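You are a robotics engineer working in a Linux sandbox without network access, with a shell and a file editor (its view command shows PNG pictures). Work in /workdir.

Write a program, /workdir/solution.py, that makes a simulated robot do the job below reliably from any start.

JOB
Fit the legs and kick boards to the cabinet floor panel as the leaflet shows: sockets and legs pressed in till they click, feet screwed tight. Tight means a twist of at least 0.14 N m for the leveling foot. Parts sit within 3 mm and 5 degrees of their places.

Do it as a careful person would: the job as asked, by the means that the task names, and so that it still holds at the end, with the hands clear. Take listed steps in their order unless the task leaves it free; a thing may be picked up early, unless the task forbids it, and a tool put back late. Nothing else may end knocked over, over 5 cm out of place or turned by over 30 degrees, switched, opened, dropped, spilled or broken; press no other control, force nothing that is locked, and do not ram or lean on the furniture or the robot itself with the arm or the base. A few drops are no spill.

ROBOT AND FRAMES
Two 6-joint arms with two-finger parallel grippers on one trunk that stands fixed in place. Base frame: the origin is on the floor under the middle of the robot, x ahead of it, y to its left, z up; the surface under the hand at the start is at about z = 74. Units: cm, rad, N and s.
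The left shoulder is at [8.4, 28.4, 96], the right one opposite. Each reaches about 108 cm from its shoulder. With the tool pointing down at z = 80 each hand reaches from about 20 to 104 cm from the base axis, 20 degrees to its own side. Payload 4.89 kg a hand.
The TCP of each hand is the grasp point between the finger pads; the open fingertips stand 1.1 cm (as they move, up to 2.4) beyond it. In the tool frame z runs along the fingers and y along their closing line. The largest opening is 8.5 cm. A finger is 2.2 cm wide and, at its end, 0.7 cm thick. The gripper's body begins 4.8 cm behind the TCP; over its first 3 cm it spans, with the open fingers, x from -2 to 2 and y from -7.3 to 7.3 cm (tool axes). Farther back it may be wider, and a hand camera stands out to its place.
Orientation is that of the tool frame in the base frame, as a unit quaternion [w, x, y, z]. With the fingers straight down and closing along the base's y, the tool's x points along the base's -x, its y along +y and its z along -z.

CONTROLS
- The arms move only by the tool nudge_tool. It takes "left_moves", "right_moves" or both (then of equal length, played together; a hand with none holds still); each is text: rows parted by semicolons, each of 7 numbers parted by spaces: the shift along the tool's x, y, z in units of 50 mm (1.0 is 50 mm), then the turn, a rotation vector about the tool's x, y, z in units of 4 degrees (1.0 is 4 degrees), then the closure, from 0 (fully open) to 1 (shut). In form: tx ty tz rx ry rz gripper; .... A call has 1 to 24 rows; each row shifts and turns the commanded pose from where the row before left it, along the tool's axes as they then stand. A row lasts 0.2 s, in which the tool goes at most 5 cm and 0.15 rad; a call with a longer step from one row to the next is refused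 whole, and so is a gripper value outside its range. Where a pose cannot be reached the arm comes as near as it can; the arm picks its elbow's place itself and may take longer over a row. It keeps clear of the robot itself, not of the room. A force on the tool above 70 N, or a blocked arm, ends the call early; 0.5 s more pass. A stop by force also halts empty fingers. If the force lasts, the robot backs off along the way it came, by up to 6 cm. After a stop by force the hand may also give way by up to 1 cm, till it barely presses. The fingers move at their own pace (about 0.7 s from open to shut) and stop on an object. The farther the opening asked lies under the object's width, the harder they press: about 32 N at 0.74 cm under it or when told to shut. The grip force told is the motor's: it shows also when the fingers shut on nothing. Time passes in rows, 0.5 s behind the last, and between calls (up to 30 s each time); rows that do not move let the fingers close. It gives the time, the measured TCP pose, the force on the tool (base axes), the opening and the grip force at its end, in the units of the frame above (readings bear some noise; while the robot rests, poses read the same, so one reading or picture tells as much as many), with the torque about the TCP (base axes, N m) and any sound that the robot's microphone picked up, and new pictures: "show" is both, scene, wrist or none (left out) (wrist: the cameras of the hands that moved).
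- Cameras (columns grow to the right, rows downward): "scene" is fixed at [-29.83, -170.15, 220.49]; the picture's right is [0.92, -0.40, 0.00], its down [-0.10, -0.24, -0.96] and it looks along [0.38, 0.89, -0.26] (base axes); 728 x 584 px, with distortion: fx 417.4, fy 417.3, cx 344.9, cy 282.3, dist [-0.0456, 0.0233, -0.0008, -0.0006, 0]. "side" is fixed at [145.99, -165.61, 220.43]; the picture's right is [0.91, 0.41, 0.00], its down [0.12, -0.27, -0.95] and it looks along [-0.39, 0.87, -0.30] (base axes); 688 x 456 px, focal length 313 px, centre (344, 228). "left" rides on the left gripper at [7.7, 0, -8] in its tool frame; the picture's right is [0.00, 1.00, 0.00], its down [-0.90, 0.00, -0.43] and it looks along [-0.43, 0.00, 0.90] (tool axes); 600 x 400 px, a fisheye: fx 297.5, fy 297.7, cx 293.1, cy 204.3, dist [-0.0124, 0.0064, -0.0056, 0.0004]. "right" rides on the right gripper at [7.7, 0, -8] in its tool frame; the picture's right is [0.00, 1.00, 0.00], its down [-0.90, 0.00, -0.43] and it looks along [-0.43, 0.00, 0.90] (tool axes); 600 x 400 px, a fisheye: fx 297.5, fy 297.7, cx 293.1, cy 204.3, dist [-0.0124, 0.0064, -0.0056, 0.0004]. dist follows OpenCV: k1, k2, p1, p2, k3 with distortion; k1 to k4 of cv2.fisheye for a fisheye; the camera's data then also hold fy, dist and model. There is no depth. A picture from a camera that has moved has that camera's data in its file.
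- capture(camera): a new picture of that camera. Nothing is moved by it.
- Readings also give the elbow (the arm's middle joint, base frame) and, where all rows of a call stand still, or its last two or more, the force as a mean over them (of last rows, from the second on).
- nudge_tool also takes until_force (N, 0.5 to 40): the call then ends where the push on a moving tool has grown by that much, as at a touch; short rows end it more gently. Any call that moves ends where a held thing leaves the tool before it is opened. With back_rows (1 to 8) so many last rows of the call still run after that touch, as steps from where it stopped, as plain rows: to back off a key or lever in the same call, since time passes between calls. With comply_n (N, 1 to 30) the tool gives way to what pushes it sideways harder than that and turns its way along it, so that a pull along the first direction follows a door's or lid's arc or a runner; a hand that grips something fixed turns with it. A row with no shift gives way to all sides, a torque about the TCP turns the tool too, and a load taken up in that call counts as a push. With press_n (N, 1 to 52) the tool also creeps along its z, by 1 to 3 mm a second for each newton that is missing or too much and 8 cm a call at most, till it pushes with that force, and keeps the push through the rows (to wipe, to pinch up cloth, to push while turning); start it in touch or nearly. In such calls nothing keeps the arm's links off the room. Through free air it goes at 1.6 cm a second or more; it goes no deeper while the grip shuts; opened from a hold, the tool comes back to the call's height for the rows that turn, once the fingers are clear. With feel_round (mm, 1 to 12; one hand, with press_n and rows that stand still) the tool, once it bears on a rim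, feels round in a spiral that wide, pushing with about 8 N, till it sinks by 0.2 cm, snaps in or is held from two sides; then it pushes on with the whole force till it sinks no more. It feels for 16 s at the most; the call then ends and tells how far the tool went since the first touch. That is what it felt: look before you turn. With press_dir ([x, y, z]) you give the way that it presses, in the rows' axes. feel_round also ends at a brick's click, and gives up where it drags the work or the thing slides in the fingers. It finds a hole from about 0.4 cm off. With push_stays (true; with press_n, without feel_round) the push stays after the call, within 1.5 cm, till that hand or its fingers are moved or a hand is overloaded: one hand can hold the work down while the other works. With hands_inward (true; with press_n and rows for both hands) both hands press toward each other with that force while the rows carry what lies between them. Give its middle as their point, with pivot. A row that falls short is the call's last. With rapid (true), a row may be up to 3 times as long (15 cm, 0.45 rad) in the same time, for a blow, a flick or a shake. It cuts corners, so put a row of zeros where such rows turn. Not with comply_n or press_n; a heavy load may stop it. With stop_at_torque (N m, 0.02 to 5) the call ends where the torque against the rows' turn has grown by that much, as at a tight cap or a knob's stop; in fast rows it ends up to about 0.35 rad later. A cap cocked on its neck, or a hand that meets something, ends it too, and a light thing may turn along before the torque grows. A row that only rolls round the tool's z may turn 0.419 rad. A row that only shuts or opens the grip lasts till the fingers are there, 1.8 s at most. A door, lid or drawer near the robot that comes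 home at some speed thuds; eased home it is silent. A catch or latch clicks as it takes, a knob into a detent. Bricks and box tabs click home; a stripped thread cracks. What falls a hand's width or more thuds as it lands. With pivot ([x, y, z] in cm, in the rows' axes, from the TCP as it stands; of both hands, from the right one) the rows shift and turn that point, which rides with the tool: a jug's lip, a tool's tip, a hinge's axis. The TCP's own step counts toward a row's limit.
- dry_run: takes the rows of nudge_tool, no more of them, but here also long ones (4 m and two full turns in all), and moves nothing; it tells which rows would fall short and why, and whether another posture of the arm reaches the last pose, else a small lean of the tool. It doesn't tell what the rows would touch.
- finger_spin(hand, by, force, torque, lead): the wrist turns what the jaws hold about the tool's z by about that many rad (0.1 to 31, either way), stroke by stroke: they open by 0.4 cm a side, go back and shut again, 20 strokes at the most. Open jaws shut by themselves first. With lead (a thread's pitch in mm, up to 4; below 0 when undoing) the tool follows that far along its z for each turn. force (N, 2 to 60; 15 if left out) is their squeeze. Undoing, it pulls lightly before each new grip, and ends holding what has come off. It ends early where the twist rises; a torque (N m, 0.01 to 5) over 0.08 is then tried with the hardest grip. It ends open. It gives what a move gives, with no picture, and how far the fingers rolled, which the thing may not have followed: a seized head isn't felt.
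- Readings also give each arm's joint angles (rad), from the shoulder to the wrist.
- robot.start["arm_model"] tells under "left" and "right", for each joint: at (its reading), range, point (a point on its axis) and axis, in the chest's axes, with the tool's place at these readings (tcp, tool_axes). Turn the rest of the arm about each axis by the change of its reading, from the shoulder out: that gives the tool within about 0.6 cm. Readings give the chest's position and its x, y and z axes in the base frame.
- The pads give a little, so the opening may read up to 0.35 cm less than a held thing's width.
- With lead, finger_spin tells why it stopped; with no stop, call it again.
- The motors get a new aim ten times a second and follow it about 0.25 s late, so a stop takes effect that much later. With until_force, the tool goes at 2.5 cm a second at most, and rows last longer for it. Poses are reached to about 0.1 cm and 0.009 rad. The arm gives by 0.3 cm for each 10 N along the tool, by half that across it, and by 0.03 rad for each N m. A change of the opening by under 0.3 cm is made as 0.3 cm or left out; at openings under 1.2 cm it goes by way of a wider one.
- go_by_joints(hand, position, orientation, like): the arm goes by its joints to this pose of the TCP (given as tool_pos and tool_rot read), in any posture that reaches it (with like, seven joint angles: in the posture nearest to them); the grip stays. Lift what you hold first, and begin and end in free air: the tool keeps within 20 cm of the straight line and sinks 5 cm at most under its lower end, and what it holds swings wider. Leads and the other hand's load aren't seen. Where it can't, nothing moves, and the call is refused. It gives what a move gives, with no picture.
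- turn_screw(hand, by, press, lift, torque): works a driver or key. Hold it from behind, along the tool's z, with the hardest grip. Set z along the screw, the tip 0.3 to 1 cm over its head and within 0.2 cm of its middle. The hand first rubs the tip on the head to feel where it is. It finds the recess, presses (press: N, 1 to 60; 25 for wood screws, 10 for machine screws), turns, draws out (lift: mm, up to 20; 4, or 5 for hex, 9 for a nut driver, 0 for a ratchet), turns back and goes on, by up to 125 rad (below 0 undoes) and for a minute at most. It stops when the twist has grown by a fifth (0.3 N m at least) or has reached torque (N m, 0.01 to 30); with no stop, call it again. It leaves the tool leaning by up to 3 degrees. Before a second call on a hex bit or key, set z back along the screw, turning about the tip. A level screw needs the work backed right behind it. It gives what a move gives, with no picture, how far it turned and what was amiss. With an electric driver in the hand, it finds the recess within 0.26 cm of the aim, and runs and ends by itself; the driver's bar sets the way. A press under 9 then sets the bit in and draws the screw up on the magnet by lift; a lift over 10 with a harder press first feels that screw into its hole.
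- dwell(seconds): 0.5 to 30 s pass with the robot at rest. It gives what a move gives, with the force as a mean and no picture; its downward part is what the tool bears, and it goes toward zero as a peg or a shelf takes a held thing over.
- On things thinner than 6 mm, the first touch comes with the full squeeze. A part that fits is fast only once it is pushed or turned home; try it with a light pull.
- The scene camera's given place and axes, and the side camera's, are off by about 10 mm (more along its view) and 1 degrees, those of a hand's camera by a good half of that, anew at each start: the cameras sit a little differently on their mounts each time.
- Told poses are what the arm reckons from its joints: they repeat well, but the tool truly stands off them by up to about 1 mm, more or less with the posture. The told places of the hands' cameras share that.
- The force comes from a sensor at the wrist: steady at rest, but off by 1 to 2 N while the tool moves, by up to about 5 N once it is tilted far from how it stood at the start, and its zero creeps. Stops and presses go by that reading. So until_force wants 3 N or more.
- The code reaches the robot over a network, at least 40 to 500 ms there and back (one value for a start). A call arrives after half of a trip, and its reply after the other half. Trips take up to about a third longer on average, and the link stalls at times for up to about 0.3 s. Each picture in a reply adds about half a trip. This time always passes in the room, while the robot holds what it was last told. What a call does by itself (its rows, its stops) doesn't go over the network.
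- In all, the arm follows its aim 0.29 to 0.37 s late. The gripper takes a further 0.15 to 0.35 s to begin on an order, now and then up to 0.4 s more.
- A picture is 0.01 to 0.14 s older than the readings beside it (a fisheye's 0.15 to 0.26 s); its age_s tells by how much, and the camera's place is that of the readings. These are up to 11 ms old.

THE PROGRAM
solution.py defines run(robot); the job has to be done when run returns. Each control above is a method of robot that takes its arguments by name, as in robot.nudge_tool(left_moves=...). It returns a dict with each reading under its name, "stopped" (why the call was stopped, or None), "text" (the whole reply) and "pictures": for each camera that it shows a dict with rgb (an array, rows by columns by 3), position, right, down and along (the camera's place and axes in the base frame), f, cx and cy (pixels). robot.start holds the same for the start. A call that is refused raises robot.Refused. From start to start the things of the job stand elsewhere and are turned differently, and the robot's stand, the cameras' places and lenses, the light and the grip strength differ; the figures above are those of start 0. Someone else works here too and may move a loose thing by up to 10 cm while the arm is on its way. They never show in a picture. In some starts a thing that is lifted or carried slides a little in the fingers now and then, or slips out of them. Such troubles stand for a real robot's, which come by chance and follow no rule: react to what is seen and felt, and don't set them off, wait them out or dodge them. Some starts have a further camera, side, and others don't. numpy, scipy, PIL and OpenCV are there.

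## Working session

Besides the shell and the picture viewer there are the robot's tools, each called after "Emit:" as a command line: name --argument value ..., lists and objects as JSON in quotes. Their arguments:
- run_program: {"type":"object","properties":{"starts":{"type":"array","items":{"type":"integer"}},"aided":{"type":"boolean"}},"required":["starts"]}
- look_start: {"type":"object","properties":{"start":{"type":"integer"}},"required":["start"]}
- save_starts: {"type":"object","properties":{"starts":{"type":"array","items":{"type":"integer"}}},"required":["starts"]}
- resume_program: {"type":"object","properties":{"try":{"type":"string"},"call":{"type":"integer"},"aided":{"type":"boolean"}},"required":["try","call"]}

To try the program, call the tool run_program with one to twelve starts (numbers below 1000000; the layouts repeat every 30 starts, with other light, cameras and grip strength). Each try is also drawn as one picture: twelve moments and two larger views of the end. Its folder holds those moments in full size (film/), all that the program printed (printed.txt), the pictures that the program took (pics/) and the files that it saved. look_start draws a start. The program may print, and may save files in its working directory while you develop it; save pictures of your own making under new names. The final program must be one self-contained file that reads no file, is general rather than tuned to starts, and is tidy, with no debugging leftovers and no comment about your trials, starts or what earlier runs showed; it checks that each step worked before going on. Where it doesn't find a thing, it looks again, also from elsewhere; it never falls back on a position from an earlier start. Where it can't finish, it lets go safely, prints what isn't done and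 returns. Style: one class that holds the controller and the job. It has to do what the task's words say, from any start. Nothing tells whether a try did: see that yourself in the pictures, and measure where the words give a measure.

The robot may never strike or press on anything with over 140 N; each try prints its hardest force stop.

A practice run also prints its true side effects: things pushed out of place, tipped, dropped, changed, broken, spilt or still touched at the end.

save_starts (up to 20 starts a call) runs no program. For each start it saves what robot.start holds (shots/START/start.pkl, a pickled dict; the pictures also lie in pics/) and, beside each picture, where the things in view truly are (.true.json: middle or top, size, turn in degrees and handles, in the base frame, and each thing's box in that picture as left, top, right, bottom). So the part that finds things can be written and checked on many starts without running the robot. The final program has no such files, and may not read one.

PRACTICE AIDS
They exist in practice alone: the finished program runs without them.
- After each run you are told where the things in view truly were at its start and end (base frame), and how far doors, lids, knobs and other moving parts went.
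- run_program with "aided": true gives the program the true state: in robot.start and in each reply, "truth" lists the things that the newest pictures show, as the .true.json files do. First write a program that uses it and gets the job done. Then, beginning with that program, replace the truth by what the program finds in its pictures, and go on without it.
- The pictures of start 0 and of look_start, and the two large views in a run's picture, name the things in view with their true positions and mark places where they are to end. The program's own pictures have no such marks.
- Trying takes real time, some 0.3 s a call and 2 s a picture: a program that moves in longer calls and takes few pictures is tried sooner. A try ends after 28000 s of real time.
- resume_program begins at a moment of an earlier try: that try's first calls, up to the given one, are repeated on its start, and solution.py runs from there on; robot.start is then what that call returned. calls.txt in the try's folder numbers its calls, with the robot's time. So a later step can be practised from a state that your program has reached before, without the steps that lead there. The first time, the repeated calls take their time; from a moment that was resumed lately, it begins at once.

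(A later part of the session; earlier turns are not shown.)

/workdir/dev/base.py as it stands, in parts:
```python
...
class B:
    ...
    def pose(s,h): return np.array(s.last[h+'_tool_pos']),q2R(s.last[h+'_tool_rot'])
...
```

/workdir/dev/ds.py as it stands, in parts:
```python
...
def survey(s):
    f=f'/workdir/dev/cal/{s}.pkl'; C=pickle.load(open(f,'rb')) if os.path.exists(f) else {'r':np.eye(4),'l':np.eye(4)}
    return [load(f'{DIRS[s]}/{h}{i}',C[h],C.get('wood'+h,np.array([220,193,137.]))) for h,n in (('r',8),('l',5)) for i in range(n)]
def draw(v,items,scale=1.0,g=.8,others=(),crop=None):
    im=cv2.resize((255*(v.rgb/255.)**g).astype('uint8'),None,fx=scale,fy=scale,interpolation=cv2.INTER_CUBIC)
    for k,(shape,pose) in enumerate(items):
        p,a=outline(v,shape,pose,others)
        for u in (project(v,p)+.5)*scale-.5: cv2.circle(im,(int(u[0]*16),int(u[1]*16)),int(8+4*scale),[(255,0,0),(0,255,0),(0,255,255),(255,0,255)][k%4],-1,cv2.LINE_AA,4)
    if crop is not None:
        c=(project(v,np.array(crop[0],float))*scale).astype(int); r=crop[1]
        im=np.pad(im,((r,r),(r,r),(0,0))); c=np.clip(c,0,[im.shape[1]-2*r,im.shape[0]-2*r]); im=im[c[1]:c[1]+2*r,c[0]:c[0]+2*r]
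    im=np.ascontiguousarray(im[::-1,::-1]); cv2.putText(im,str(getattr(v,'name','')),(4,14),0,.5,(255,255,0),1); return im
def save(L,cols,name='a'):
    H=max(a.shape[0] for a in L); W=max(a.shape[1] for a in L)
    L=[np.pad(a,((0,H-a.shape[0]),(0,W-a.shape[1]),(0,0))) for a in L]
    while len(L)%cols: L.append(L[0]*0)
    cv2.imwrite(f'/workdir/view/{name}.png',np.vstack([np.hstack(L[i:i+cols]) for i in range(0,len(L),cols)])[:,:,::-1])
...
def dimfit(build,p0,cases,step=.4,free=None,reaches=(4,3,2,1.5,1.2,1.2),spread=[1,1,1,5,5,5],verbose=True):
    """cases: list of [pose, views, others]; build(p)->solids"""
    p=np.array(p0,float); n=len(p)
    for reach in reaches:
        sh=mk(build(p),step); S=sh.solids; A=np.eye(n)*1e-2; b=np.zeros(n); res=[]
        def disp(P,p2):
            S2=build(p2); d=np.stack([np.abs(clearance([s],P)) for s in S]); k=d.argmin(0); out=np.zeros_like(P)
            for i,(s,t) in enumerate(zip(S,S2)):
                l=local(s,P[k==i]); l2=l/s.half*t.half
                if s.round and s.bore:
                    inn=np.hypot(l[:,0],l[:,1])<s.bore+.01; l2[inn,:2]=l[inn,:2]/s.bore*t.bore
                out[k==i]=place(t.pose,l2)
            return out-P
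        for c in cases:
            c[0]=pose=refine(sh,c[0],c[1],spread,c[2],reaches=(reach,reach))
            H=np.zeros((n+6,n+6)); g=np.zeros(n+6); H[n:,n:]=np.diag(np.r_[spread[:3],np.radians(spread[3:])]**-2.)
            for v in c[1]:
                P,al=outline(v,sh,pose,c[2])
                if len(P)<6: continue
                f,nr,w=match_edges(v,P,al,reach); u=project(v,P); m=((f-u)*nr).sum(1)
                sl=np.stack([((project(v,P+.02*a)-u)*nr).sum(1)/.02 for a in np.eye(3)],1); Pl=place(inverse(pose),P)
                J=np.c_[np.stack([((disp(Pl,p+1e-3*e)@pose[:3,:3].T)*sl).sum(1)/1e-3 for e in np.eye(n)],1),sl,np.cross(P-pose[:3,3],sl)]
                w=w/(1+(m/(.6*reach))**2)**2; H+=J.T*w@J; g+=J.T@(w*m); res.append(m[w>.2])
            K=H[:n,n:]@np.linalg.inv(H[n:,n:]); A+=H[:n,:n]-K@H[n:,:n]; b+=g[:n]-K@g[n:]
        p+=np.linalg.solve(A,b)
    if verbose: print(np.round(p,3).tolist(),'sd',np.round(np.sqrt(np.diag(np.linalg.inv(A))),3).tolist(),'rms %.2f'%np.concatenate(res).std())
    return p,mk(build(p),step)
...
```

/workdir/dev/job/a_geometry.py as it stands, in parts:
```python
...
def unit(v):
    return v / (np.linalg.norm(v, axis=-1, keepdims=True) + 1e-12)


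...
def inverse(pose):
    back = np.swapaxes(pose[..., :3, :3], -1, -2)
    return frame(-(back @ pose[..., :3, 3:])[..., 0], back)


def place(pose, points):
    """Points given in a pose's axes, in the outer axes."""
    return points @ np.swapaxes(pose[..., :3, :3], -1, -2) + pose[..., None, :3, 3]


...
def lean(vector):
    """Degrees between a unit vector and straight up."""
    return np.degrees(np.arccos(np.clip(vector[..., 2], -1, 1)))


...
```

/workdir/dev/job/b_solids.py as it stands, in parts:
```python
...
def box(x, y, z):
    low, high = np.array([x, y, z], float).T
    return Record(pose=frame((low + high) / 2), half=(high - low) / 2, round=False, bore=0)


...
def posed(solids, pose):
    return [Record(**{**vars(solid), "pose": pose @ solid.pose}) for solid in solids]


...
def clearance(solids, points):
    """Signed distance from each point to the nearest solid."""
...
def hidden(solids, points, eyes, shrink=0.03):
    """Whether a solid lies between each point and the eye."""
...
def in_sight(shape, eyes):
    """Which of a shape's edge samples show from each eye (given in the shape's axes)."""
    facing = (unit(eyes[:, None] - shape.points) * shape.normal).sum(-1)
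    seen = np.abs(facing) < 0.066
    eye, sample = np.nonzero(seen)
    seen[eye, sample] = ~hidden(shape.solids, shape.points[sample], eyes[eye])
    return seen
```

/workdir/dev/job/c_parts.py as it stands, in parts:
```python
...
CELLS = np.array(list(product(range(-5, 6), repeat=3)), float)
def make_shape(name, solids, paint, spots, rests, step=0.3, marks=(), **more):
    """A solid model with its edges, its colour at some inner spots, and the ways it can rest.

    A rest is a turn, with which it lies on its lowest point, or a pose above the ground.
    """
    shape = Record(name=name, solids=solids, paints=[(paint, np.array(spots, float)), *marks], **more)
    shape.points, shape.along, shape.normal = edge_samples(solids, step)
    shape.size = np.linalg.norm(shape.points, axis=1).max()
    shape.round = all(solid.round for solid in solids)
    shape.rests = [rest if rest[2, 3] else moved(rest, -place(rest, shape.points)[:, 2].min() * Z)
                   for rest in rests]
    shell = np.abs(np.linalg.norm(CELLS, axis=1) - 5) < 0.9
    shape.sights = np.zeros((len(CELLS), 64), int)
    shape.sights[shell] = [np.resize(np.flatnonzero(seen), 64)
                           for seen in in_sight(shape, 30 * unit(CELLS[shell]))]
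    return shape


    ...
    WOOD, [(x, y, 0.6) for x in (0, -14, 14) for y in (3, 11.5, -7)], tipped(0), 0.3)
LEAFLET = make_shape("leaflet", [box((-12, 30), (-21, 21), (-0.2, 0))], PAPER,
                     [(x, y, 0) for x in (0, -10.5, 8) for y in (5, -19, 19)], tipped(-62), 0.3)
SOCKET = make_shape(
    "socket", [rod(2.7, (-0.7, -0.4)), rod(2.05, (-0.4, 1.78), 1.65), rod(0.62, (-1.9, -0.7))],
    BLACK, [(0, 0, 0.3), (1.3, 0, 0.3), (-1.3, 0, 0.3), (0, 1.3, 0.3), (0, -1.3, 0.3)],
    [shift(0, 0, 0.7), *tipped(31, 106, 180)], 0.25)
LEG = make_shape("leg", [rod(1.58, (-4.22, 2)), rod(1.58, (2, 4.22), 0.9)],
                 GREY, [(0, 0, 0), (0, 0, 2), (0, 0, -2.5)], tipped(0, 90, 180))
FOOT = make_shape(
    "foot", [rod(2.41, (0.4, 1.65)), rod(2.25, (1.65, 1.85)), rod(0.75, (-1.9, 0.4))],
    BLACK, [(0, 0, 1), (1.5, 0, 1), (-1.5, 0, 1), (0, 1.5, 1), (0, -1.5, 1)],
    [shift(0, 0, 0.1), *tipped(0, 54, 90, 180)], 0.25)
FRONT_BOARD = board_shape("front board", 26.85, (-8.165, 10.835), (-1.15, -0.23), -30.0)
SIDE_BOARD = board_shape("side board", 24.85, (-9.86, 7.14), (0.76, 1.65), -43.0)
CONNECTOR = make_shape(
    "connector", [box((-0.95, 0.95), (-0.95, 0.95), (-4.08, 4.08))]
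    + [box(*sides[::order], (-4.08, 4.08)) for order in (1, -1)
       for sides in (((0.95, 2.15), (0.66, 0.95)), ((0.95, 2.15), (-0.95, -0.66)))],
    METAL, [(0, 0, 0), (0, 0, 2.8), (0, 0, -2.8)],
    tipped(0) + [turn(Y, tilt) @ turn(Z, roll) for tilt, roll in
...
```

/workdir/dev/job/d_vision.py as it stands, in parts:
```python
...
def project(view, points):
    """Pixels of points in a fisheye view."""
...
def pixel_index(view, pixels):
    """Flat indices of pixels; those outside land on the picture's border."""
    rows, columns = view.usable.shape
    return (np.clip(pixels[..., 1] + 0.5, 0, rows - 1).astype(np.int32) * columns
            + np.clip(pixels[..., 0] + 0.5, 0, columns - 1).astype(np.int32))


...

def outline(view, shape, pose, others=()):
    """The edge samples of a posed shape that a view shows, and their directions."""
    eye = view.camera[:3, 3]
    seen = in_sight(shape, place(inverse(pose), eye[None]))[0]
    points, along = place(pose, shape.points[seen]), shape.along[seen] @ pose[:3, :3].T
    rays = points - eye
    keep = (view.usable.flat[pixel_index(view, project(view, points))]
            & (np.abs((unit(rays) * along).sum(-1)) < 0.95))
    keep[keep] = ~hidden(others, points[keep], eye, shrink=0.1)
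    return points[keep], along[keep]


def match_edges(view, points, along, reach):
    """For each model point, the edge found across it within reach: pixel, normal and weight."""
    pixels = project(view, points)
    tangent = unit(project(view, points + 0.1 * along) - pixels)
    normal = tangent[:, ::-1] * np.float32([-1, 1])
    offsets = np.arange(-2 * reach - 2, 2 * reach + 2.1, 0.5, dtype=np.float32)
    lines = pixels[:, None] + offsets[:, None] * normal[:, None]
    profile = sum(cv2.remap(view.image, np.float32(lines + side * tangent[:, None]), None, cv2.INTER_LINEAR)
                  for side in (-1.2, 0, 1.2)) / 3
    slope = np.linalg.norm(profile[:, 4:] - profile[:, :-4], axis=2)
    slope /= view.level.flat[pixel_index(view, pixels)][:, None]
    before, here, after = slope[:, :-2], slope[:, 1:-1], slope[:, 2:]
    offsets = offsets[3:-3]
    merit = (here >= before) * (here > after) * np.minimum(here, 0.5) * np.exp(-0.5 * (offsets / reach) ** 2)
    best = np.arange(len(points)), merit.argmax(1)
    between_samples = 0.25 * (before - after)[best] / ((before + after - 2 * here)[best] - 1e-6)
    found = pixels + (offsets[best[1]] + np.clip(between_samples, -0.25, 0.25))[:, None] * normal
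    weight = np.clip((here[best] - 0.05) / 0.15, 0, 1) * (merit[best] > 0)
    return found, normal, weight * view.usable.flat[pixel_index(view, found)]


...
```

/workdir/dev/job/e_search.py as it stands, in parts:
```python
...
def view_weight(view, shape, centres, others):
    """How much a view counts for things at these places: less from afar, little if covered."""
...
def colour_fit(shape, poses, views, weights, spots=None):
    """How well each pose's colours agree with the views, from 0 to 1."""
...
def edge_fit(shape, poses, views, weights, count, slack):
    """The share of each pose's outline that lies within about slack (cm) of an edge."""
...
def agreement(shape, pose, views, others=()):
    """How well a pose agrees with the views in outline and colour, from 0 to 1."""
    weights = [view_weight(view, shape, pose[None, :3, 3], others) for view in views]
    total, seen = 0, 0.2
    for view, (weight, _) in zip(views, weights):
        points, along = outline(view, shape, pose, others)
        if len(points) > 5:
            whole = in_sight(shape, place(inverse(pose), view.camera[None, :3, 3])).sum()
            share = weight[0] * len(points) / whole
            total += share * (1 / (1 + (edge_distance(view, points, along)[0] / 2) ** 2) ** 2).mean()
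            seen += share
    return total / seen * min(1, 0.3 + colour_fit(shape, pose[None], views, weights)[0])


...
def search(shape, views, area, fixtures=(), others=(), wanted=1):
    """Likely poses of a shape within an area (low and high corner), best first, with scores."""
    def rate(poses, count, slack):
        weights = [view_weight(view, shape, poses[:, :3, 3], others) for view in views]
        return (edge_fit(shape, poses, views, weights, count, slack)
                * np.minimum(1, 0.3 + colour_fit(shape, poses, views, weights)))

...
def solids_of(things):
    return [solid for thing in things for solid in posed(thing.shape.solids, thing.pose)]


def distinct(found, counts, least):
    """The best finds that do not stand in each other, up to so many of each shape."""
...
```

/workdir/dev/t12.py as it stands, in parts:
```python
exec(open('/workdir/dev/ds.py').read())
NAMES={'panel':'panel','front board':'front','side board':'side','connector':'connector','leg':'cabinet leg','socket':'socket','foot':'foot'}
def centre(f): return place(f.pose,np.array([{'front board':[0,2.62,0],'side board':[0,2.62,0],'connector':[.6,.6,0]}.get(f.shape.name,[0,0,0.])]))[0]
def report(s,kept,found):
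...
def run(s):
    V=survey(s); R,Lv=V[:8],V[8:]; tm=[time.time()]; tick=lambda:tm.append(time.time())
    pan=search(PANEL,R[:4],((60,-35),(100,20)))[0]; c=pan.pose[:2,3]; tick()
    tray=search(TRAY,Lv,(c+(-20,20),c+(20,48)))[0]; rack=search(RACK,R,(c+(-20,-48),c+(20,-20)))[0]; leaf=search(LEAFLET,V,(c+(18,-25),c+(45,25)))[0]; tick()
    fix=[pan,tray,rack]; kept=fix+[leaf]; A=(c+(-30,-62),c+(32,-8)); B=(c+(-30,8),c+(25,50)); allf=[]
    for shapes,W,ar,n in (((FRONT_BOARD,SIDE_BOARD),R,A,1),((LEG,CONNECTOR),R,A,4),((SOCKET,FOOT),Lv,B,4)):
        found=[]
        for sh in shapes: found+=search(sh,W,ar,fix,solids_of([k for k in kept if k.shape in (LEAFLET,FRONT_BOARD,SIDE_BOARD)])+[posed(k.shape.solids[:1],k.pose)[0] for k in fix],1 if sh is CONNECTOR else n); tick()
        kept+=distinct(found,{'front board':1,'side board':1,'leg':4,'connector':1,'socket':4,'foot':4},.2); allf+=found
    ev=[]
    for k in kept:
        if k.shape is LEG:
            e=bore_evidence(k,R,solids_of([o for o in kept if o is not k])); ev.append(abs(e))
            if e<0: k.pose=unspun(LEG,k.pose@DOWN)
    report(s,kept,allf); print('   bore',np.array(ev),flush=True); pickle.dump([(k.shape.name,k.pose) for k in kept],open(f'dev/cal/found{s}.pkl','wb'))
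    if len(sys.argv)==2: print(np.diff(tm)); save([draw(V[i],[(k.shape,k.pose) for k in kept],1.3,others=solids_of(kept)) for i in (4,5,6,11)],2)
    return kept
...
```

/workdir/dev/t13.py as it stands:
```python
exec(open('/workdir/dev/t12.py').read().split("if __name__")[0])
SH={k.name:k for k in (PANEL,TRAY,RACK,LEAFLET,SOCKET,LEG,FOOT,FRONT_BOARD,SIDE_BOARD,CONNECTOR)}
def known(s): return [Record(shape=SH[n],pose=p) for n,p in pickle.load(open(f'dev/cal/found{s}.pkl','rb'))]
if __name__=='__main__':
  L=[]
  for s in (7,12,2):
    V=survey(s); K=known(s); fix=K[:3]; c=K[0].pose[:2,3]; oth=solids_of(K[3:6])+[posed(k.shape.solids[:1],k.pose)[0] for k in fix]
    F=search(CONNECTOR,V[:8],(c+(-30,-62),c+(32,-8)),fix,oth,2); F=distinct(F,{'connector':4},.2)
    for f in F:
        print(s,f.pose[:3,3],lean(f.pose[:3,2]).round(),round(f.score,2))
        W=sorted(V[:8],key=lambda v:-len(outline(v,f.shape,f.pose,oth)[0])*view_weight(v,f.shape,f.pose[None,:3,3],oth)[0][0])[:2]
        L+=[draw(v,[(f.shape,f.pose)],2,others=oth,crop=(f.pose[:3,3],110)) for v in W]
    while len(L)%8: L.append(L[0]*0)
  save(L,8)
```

View /workdir/view/a.png

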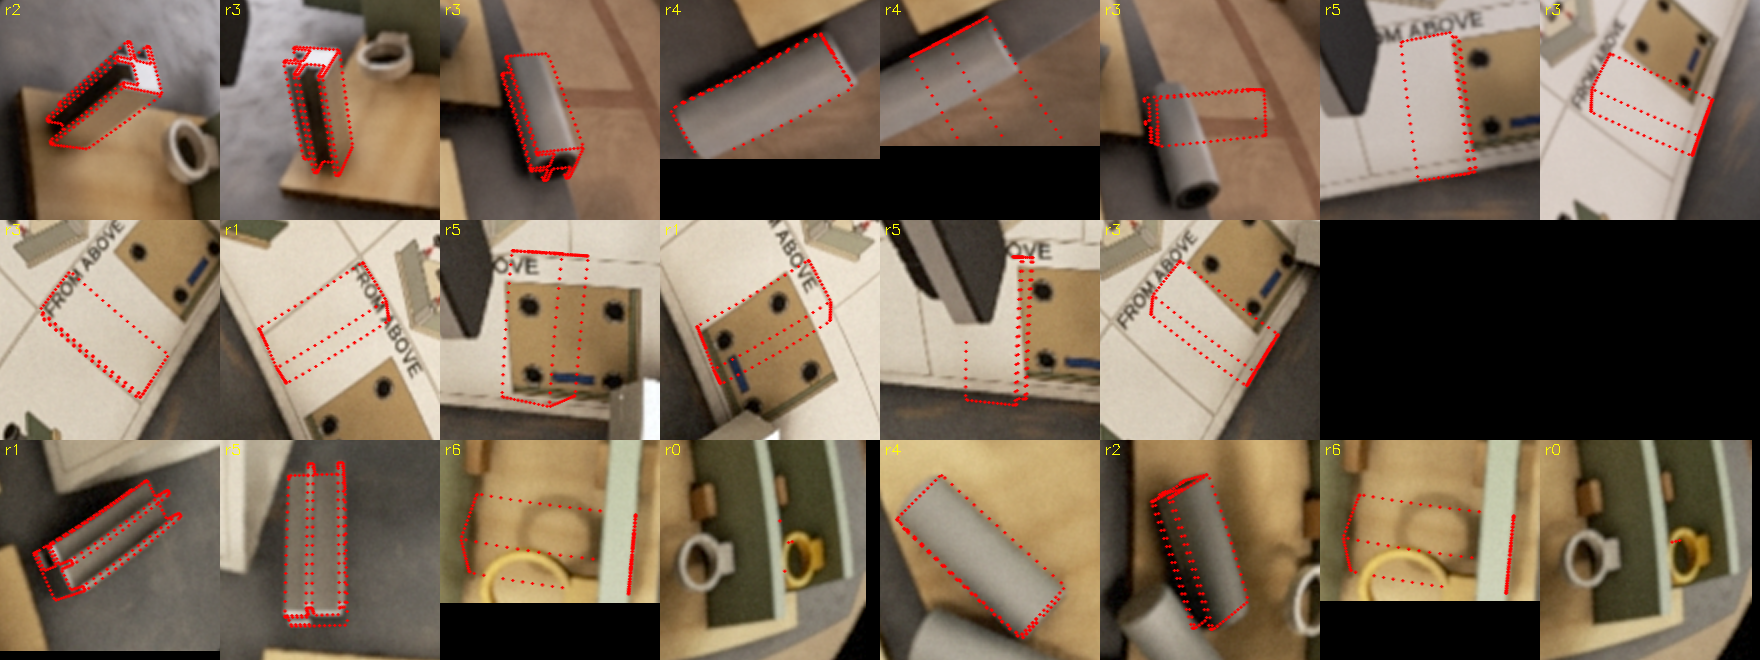

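```bash
cd /workdir && python3 - <<'E'
p='/workdir/dev/job/b_solids.py'; s=open(p).read()
s+='''

def thinned(points, cell):
    """Indices of the first point in each cell."""
    return np.sort(np.unique(np.floor(points / cell), axis=0, return_index=True)[1])
'''
open(p,'w').write(s)
p='/workdir/dev/job/c_parts.py'; s=open(p).read()
s=s.replace("""    shape.sights[shell] = [np.resize(np.flatnonzero(seen), 64)
                           for seen in in_sight(shape, 30 * unit(CELLS[shell]))]
""","""    for cell, seen in zip(shell, in_sight(shape, 30 * unit(CELLS[shell]))):
        apparent = np.cross(shape.points[seen], unit(CELLS[cell]))
        shape.sights[cell] = np.resize(np.flatnonzero(seen)[thinned(apparent, 0.5)], 64)
""").replace("shell = np.abs(np.linalg.norm(CELLS, axis=1) - 5) < 0.9","shell = np.flatnonzero(np.abs(np.linalg.norm(CELLS, axis=1) - 5) < 0.9)")
open(p,'w').write(s)
p='/workdir/dev/job/d_vision.py'; s=open(p).read()
old=s[s.index("def outline("):s.index("def match_edges")]
new='''def outline(view, shape, pose, others=()):
    """Edge samples of a posed shape that a view shows, their directions, and the share in view."""
    eye = view.camera[:3, 3]
    seen = in_sight(shape, place(inverse(pose), eye[None]))[0]
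    points, along = place(pose, shape.points[seen]), shape.along[seen] @ pose[:3, :3].T
    pixels = project(view, points)
    apart_enough = thinned(pixels, max(3, 110 / np.linalg.norm(pose[:3, 3] - eye)))
    points, along, pixels = points[apart_enough], along[apart_enough], pixels[apart_enough]
    keep = view.usable.flat[pixel_index(view, pixels)] & (np.abs((unit(points - eye) * along).sum(-1)) < 0.97)
    keep[keep] = ~hidden(others, points[keep], eye, shrink=0.1)
    return points[keep], along[keep], keep.mean() if keep.any() else 0


'''
s=s.replace(old,new).replace("points, along = outline(","points, along, _ = outline(")
open(p,'w').write(s)
p='/workdir/dev/job/e_search.py'; s=open(p).read()
s=s.replace("""        points, along = outline(view, shape, pose, others)
        if len(points) > 5:
            whole = in_sight(shape, place(inverse(pose), view.camera[None, :3, 3])).sum()
            share = weight[0] * len(points) / whole
""","""        points, along, share = outline(view, shape, pose, others)
        if len(points) > 5:
            share *= weight[0]
""")
s=s.replace("""        return (edge_fit(shape, poses, views, weights, count, slack)
                * np.minimum(1, 0.3 + colour_fit(shape, poses, views, weights)))""","""        sunk = -clearance(others, place(poses, shape.points[:24])).min(1)
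        return (edge_fit(shape, poses, views, weights, count, slack) * np.clip(1.3 + slack - sunk, 0, 1)
                * np.minimum(1, 0.3 + colour_fit(shape, poses, views, weights)))""")
open(p,'w').write(s)
p='/workdir/dev/job/c_parts.py'; s=open(p).read()
s=s.replace("box((-12, 30), (-21, 21), (-0.2, 0))","box((-12, 30), (-21, 21), (-0.2, 0))")
open(p,'w').write(s)
p='/workdir/dev/ds.py'; s=open(p).read()
s=s.replace("p,a=outline(","p,a,_=outline(").replace("P,al=outline(","P,al,_=outline(")
open(p,'w').write(s)
p='/workdir/dev/t12.py'; s=open(p).read()
s=s.replace("solids_of([k for k in kept if k.shape in (LEAFLET,FRONT_BOARD,SIDE_BOARD)])+","solids_of([k for k in kept[3:]+distinct(found,CNT,.52) if k.shape is LEAFLET or (ar[0]<k.pose[:2,3]).all() and (ar[1]>k.pose[:2,3]).all()])+")
s=s.replace("def centre(f)","CNT={'front board':1,'side board':1,'leg':4,'connector':1,'socket':4,'foot':4}\ndef centre(f)").replace("((FRONT_BOARD,SIDE_BOARD),R,A,1)","((SIDE_BOARD,FRONT_BOARD),R,A,1)")
open(p,'w').write(s)
E
cat > dev/t14.py <<'E'
exec(open('/workdir/dev/t13.py').read().split("if __name__")[0])
L=[]
for s,sh,p in ((1,FOOT,[58.6,31.8,76.4]),(13,SOCKET,[59.1,16.2,75.9]),(18,FOOT,[66.6,27.7,75.7]),(11,LEG,[75.5,-28,76.5]),(12,CONNECTOR,[96.6,-31,76.3])):
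    V=survey(s); V=V[8:] if sh in(FOOT,SOCKET) else V[:8]; K=known(s); fix=K[:3]; c=np.array(p[:2]); oth=solids_of(K[3:6])+[posed(k.shape.solids[:1],k.pose)[0] for k in fix]
    F=search(sh,V,(c-2,c+2),fix,oth,1); f=F[0]
    w=[view_weight(v,f.shape,f.pose[None,:3,3],oth) for v in V]
    print(s,f.pose[:3,3],lean(f.pose[:3,2]).round(),round(f.score,2),colour_fit(sh,f.pose[None],V,w),np.array([x[0][0]*outline(v,sh,f.pose,oth)[2] for x,v in zip(w,V)]))
    W=sorted(V,key=lambda v:-len(outline(v,f.shape,f.pose,oth)[0])*view_weight(v,f.shape,f.pose[None,:3,3],oth)[0][0])[:2]
    L+=[draw(v,[(f.shape,f.pose)],3,.6,others=oth,crop=(f.pose[:3,3],150)) for v in W]
    for v in W:
        v.rgb=v.rgb//2; v.rgb[(v.edges.min(0)==0).reshape(400,600)]=(0,255,0); L.append(draw(v,[],3,1,crop=(f.pose[:3,3],150)))
save(L,4)
E
python3 dev/t14.py
```

```text
Traceback (most recent call last):
  File "/workdir/dev/t14.py", line 1, in <module>
    exec(open('/workdir/dev/t13.py').read().split("if __name__")[0])
    ~~~~^^^^^^^^^^^^^^^^^^^^^^^^^^^^^^^^^^^^^^^^^^^^^^^^^^^^^^^^^^^^
  File "<string>", line 1
    exec(open('/workdir/dev/t12.py').read().split("
                                                  ^
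SyntaxError: unterminated string literal (detected at line 1)
```

View /workdir/view/a.png

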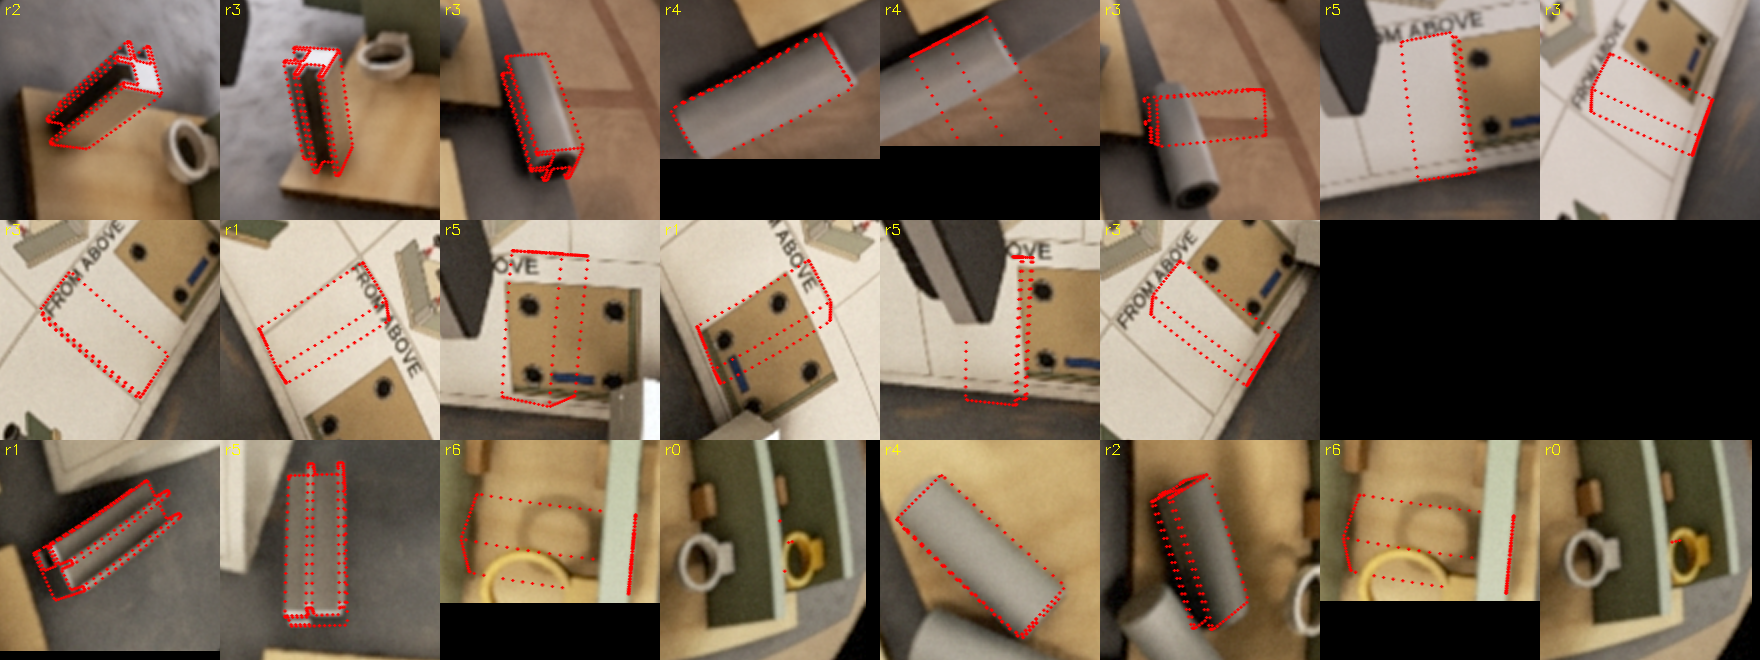

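```bash
cd /workdir; ls -la dev dev/job; wc -l dev/job/*
```

```text
dev:
total 144
drwxr-xr-x 5 agent agent 4096 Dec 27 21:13 .
drwxr-xr-x 8 agent agent 4096 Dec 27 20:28 ..
drwxr-xr-x 2 agent agent 4096 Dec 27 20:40 __pycache__
-rw-r--r-- 1 agent agent  179 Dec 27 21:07 all.sh
-rw-r--r-- 1 agent agent 4506 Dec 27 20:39 base.py
drwxr-xr-x 2 agent agent 4096 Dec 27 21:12 cal
-rw-r--r-- 1 agent agent 1381 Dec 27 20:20 cal0.py
-rw-r--r-- 1 agent agent  176 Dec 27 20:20 cal0_right.npy
-rw-r--r-- 1 agent agent 4856 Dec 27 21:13 ds.py
drwxr-xr-x 2 agent agent 4096 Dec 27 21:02 job
-rw-r--r-- 1 agent agent 1016 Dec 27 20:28 kin.py
-rw-r--r-- 1 agent agent 2258 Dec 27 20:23 m1.py
-rw-r--r-- 1 agent agent 2412 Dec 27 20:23 m2.py
-rw-r--r-- 1 agent agent  232 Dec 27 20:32 m3.py
-rw-r--r-- 1 agent agent  849 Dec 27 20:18 mo.py
-rw-r--r-- 1 agent agent  422 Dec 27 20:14 mont.py
-rw-r--r-- 1 agent agent  624 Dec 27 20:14 summ.py
-rw-r--r-- 1 agent agent  868 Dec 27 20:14 summ2.py
-rw-r--r-- 1 agent agent  588 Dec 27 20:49 t1.py
-rw-r--r-- 1 agent agent 1936 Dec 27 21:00 t10.py
-rw-r--r-- 1 agent agent  445 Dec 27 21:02 t11.py
-rw-r--r-- 1 agent agent 2883 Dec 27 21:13 t12.py
-rw-r--r-- 1 agent agent  913 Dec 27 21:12 t13.py
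-rw-r--r-- 1 agent agent 1044 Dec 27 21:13 t14.py
-rw-r--r-- 1 agent agent  304 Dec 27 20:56 t2.py
-rw-r--r-- 1 agent agent 1685 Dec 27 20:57 t3.py
-rw-r--r-- 1 agent agent  612 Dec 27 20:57 t4.py
-rw-r--r-- 1 agent agent  203 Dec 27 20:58 t5.py
-rw-r--r-- 1 agent agent 3245 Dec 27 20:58 t6.py
-rw-r--r-- 1 agent agent  513 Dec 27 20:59 t7.py
-rw-r--r-- 1 agent agent  161 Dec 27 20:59 t8.py
-rw-r--r-- 1 agent agent 1696 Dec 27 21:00 t9.py
-rw-r--r-- 1 agent agent  344 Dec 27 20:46 t_kin.py
-rw-r--r-- 1 agent agent 2384 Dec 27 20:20 vis.py

dev/job:
total 52
drwxr-xr-x 2 agent agent 4096 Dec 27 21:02 .
drwxr-xr-x 5 agent agent 4096 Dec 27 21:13 ..
-rw-r--r-- 1 agent agent 7005 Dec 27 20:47 a_geometry.py
-rw-r--r-- 1 agent agent 4654 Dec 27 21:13 b_solids.py
-rw-r--r-- 1 agent agent 4666 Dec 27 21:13 c_parts.py
-rw-r--r-- 1 agent agent 7032 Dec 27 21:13 d_vision.py
-rw-r--r-- 1 agent agent 9010 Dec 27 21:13 e_search.py
  161 dev/job/a_geometry.py
  105 dev/job/b_solids.py
   84 dev/job/c_parts.py
  126 dev/job/d_vision.py
  173 dev/job/e_search.py
  649 total
```

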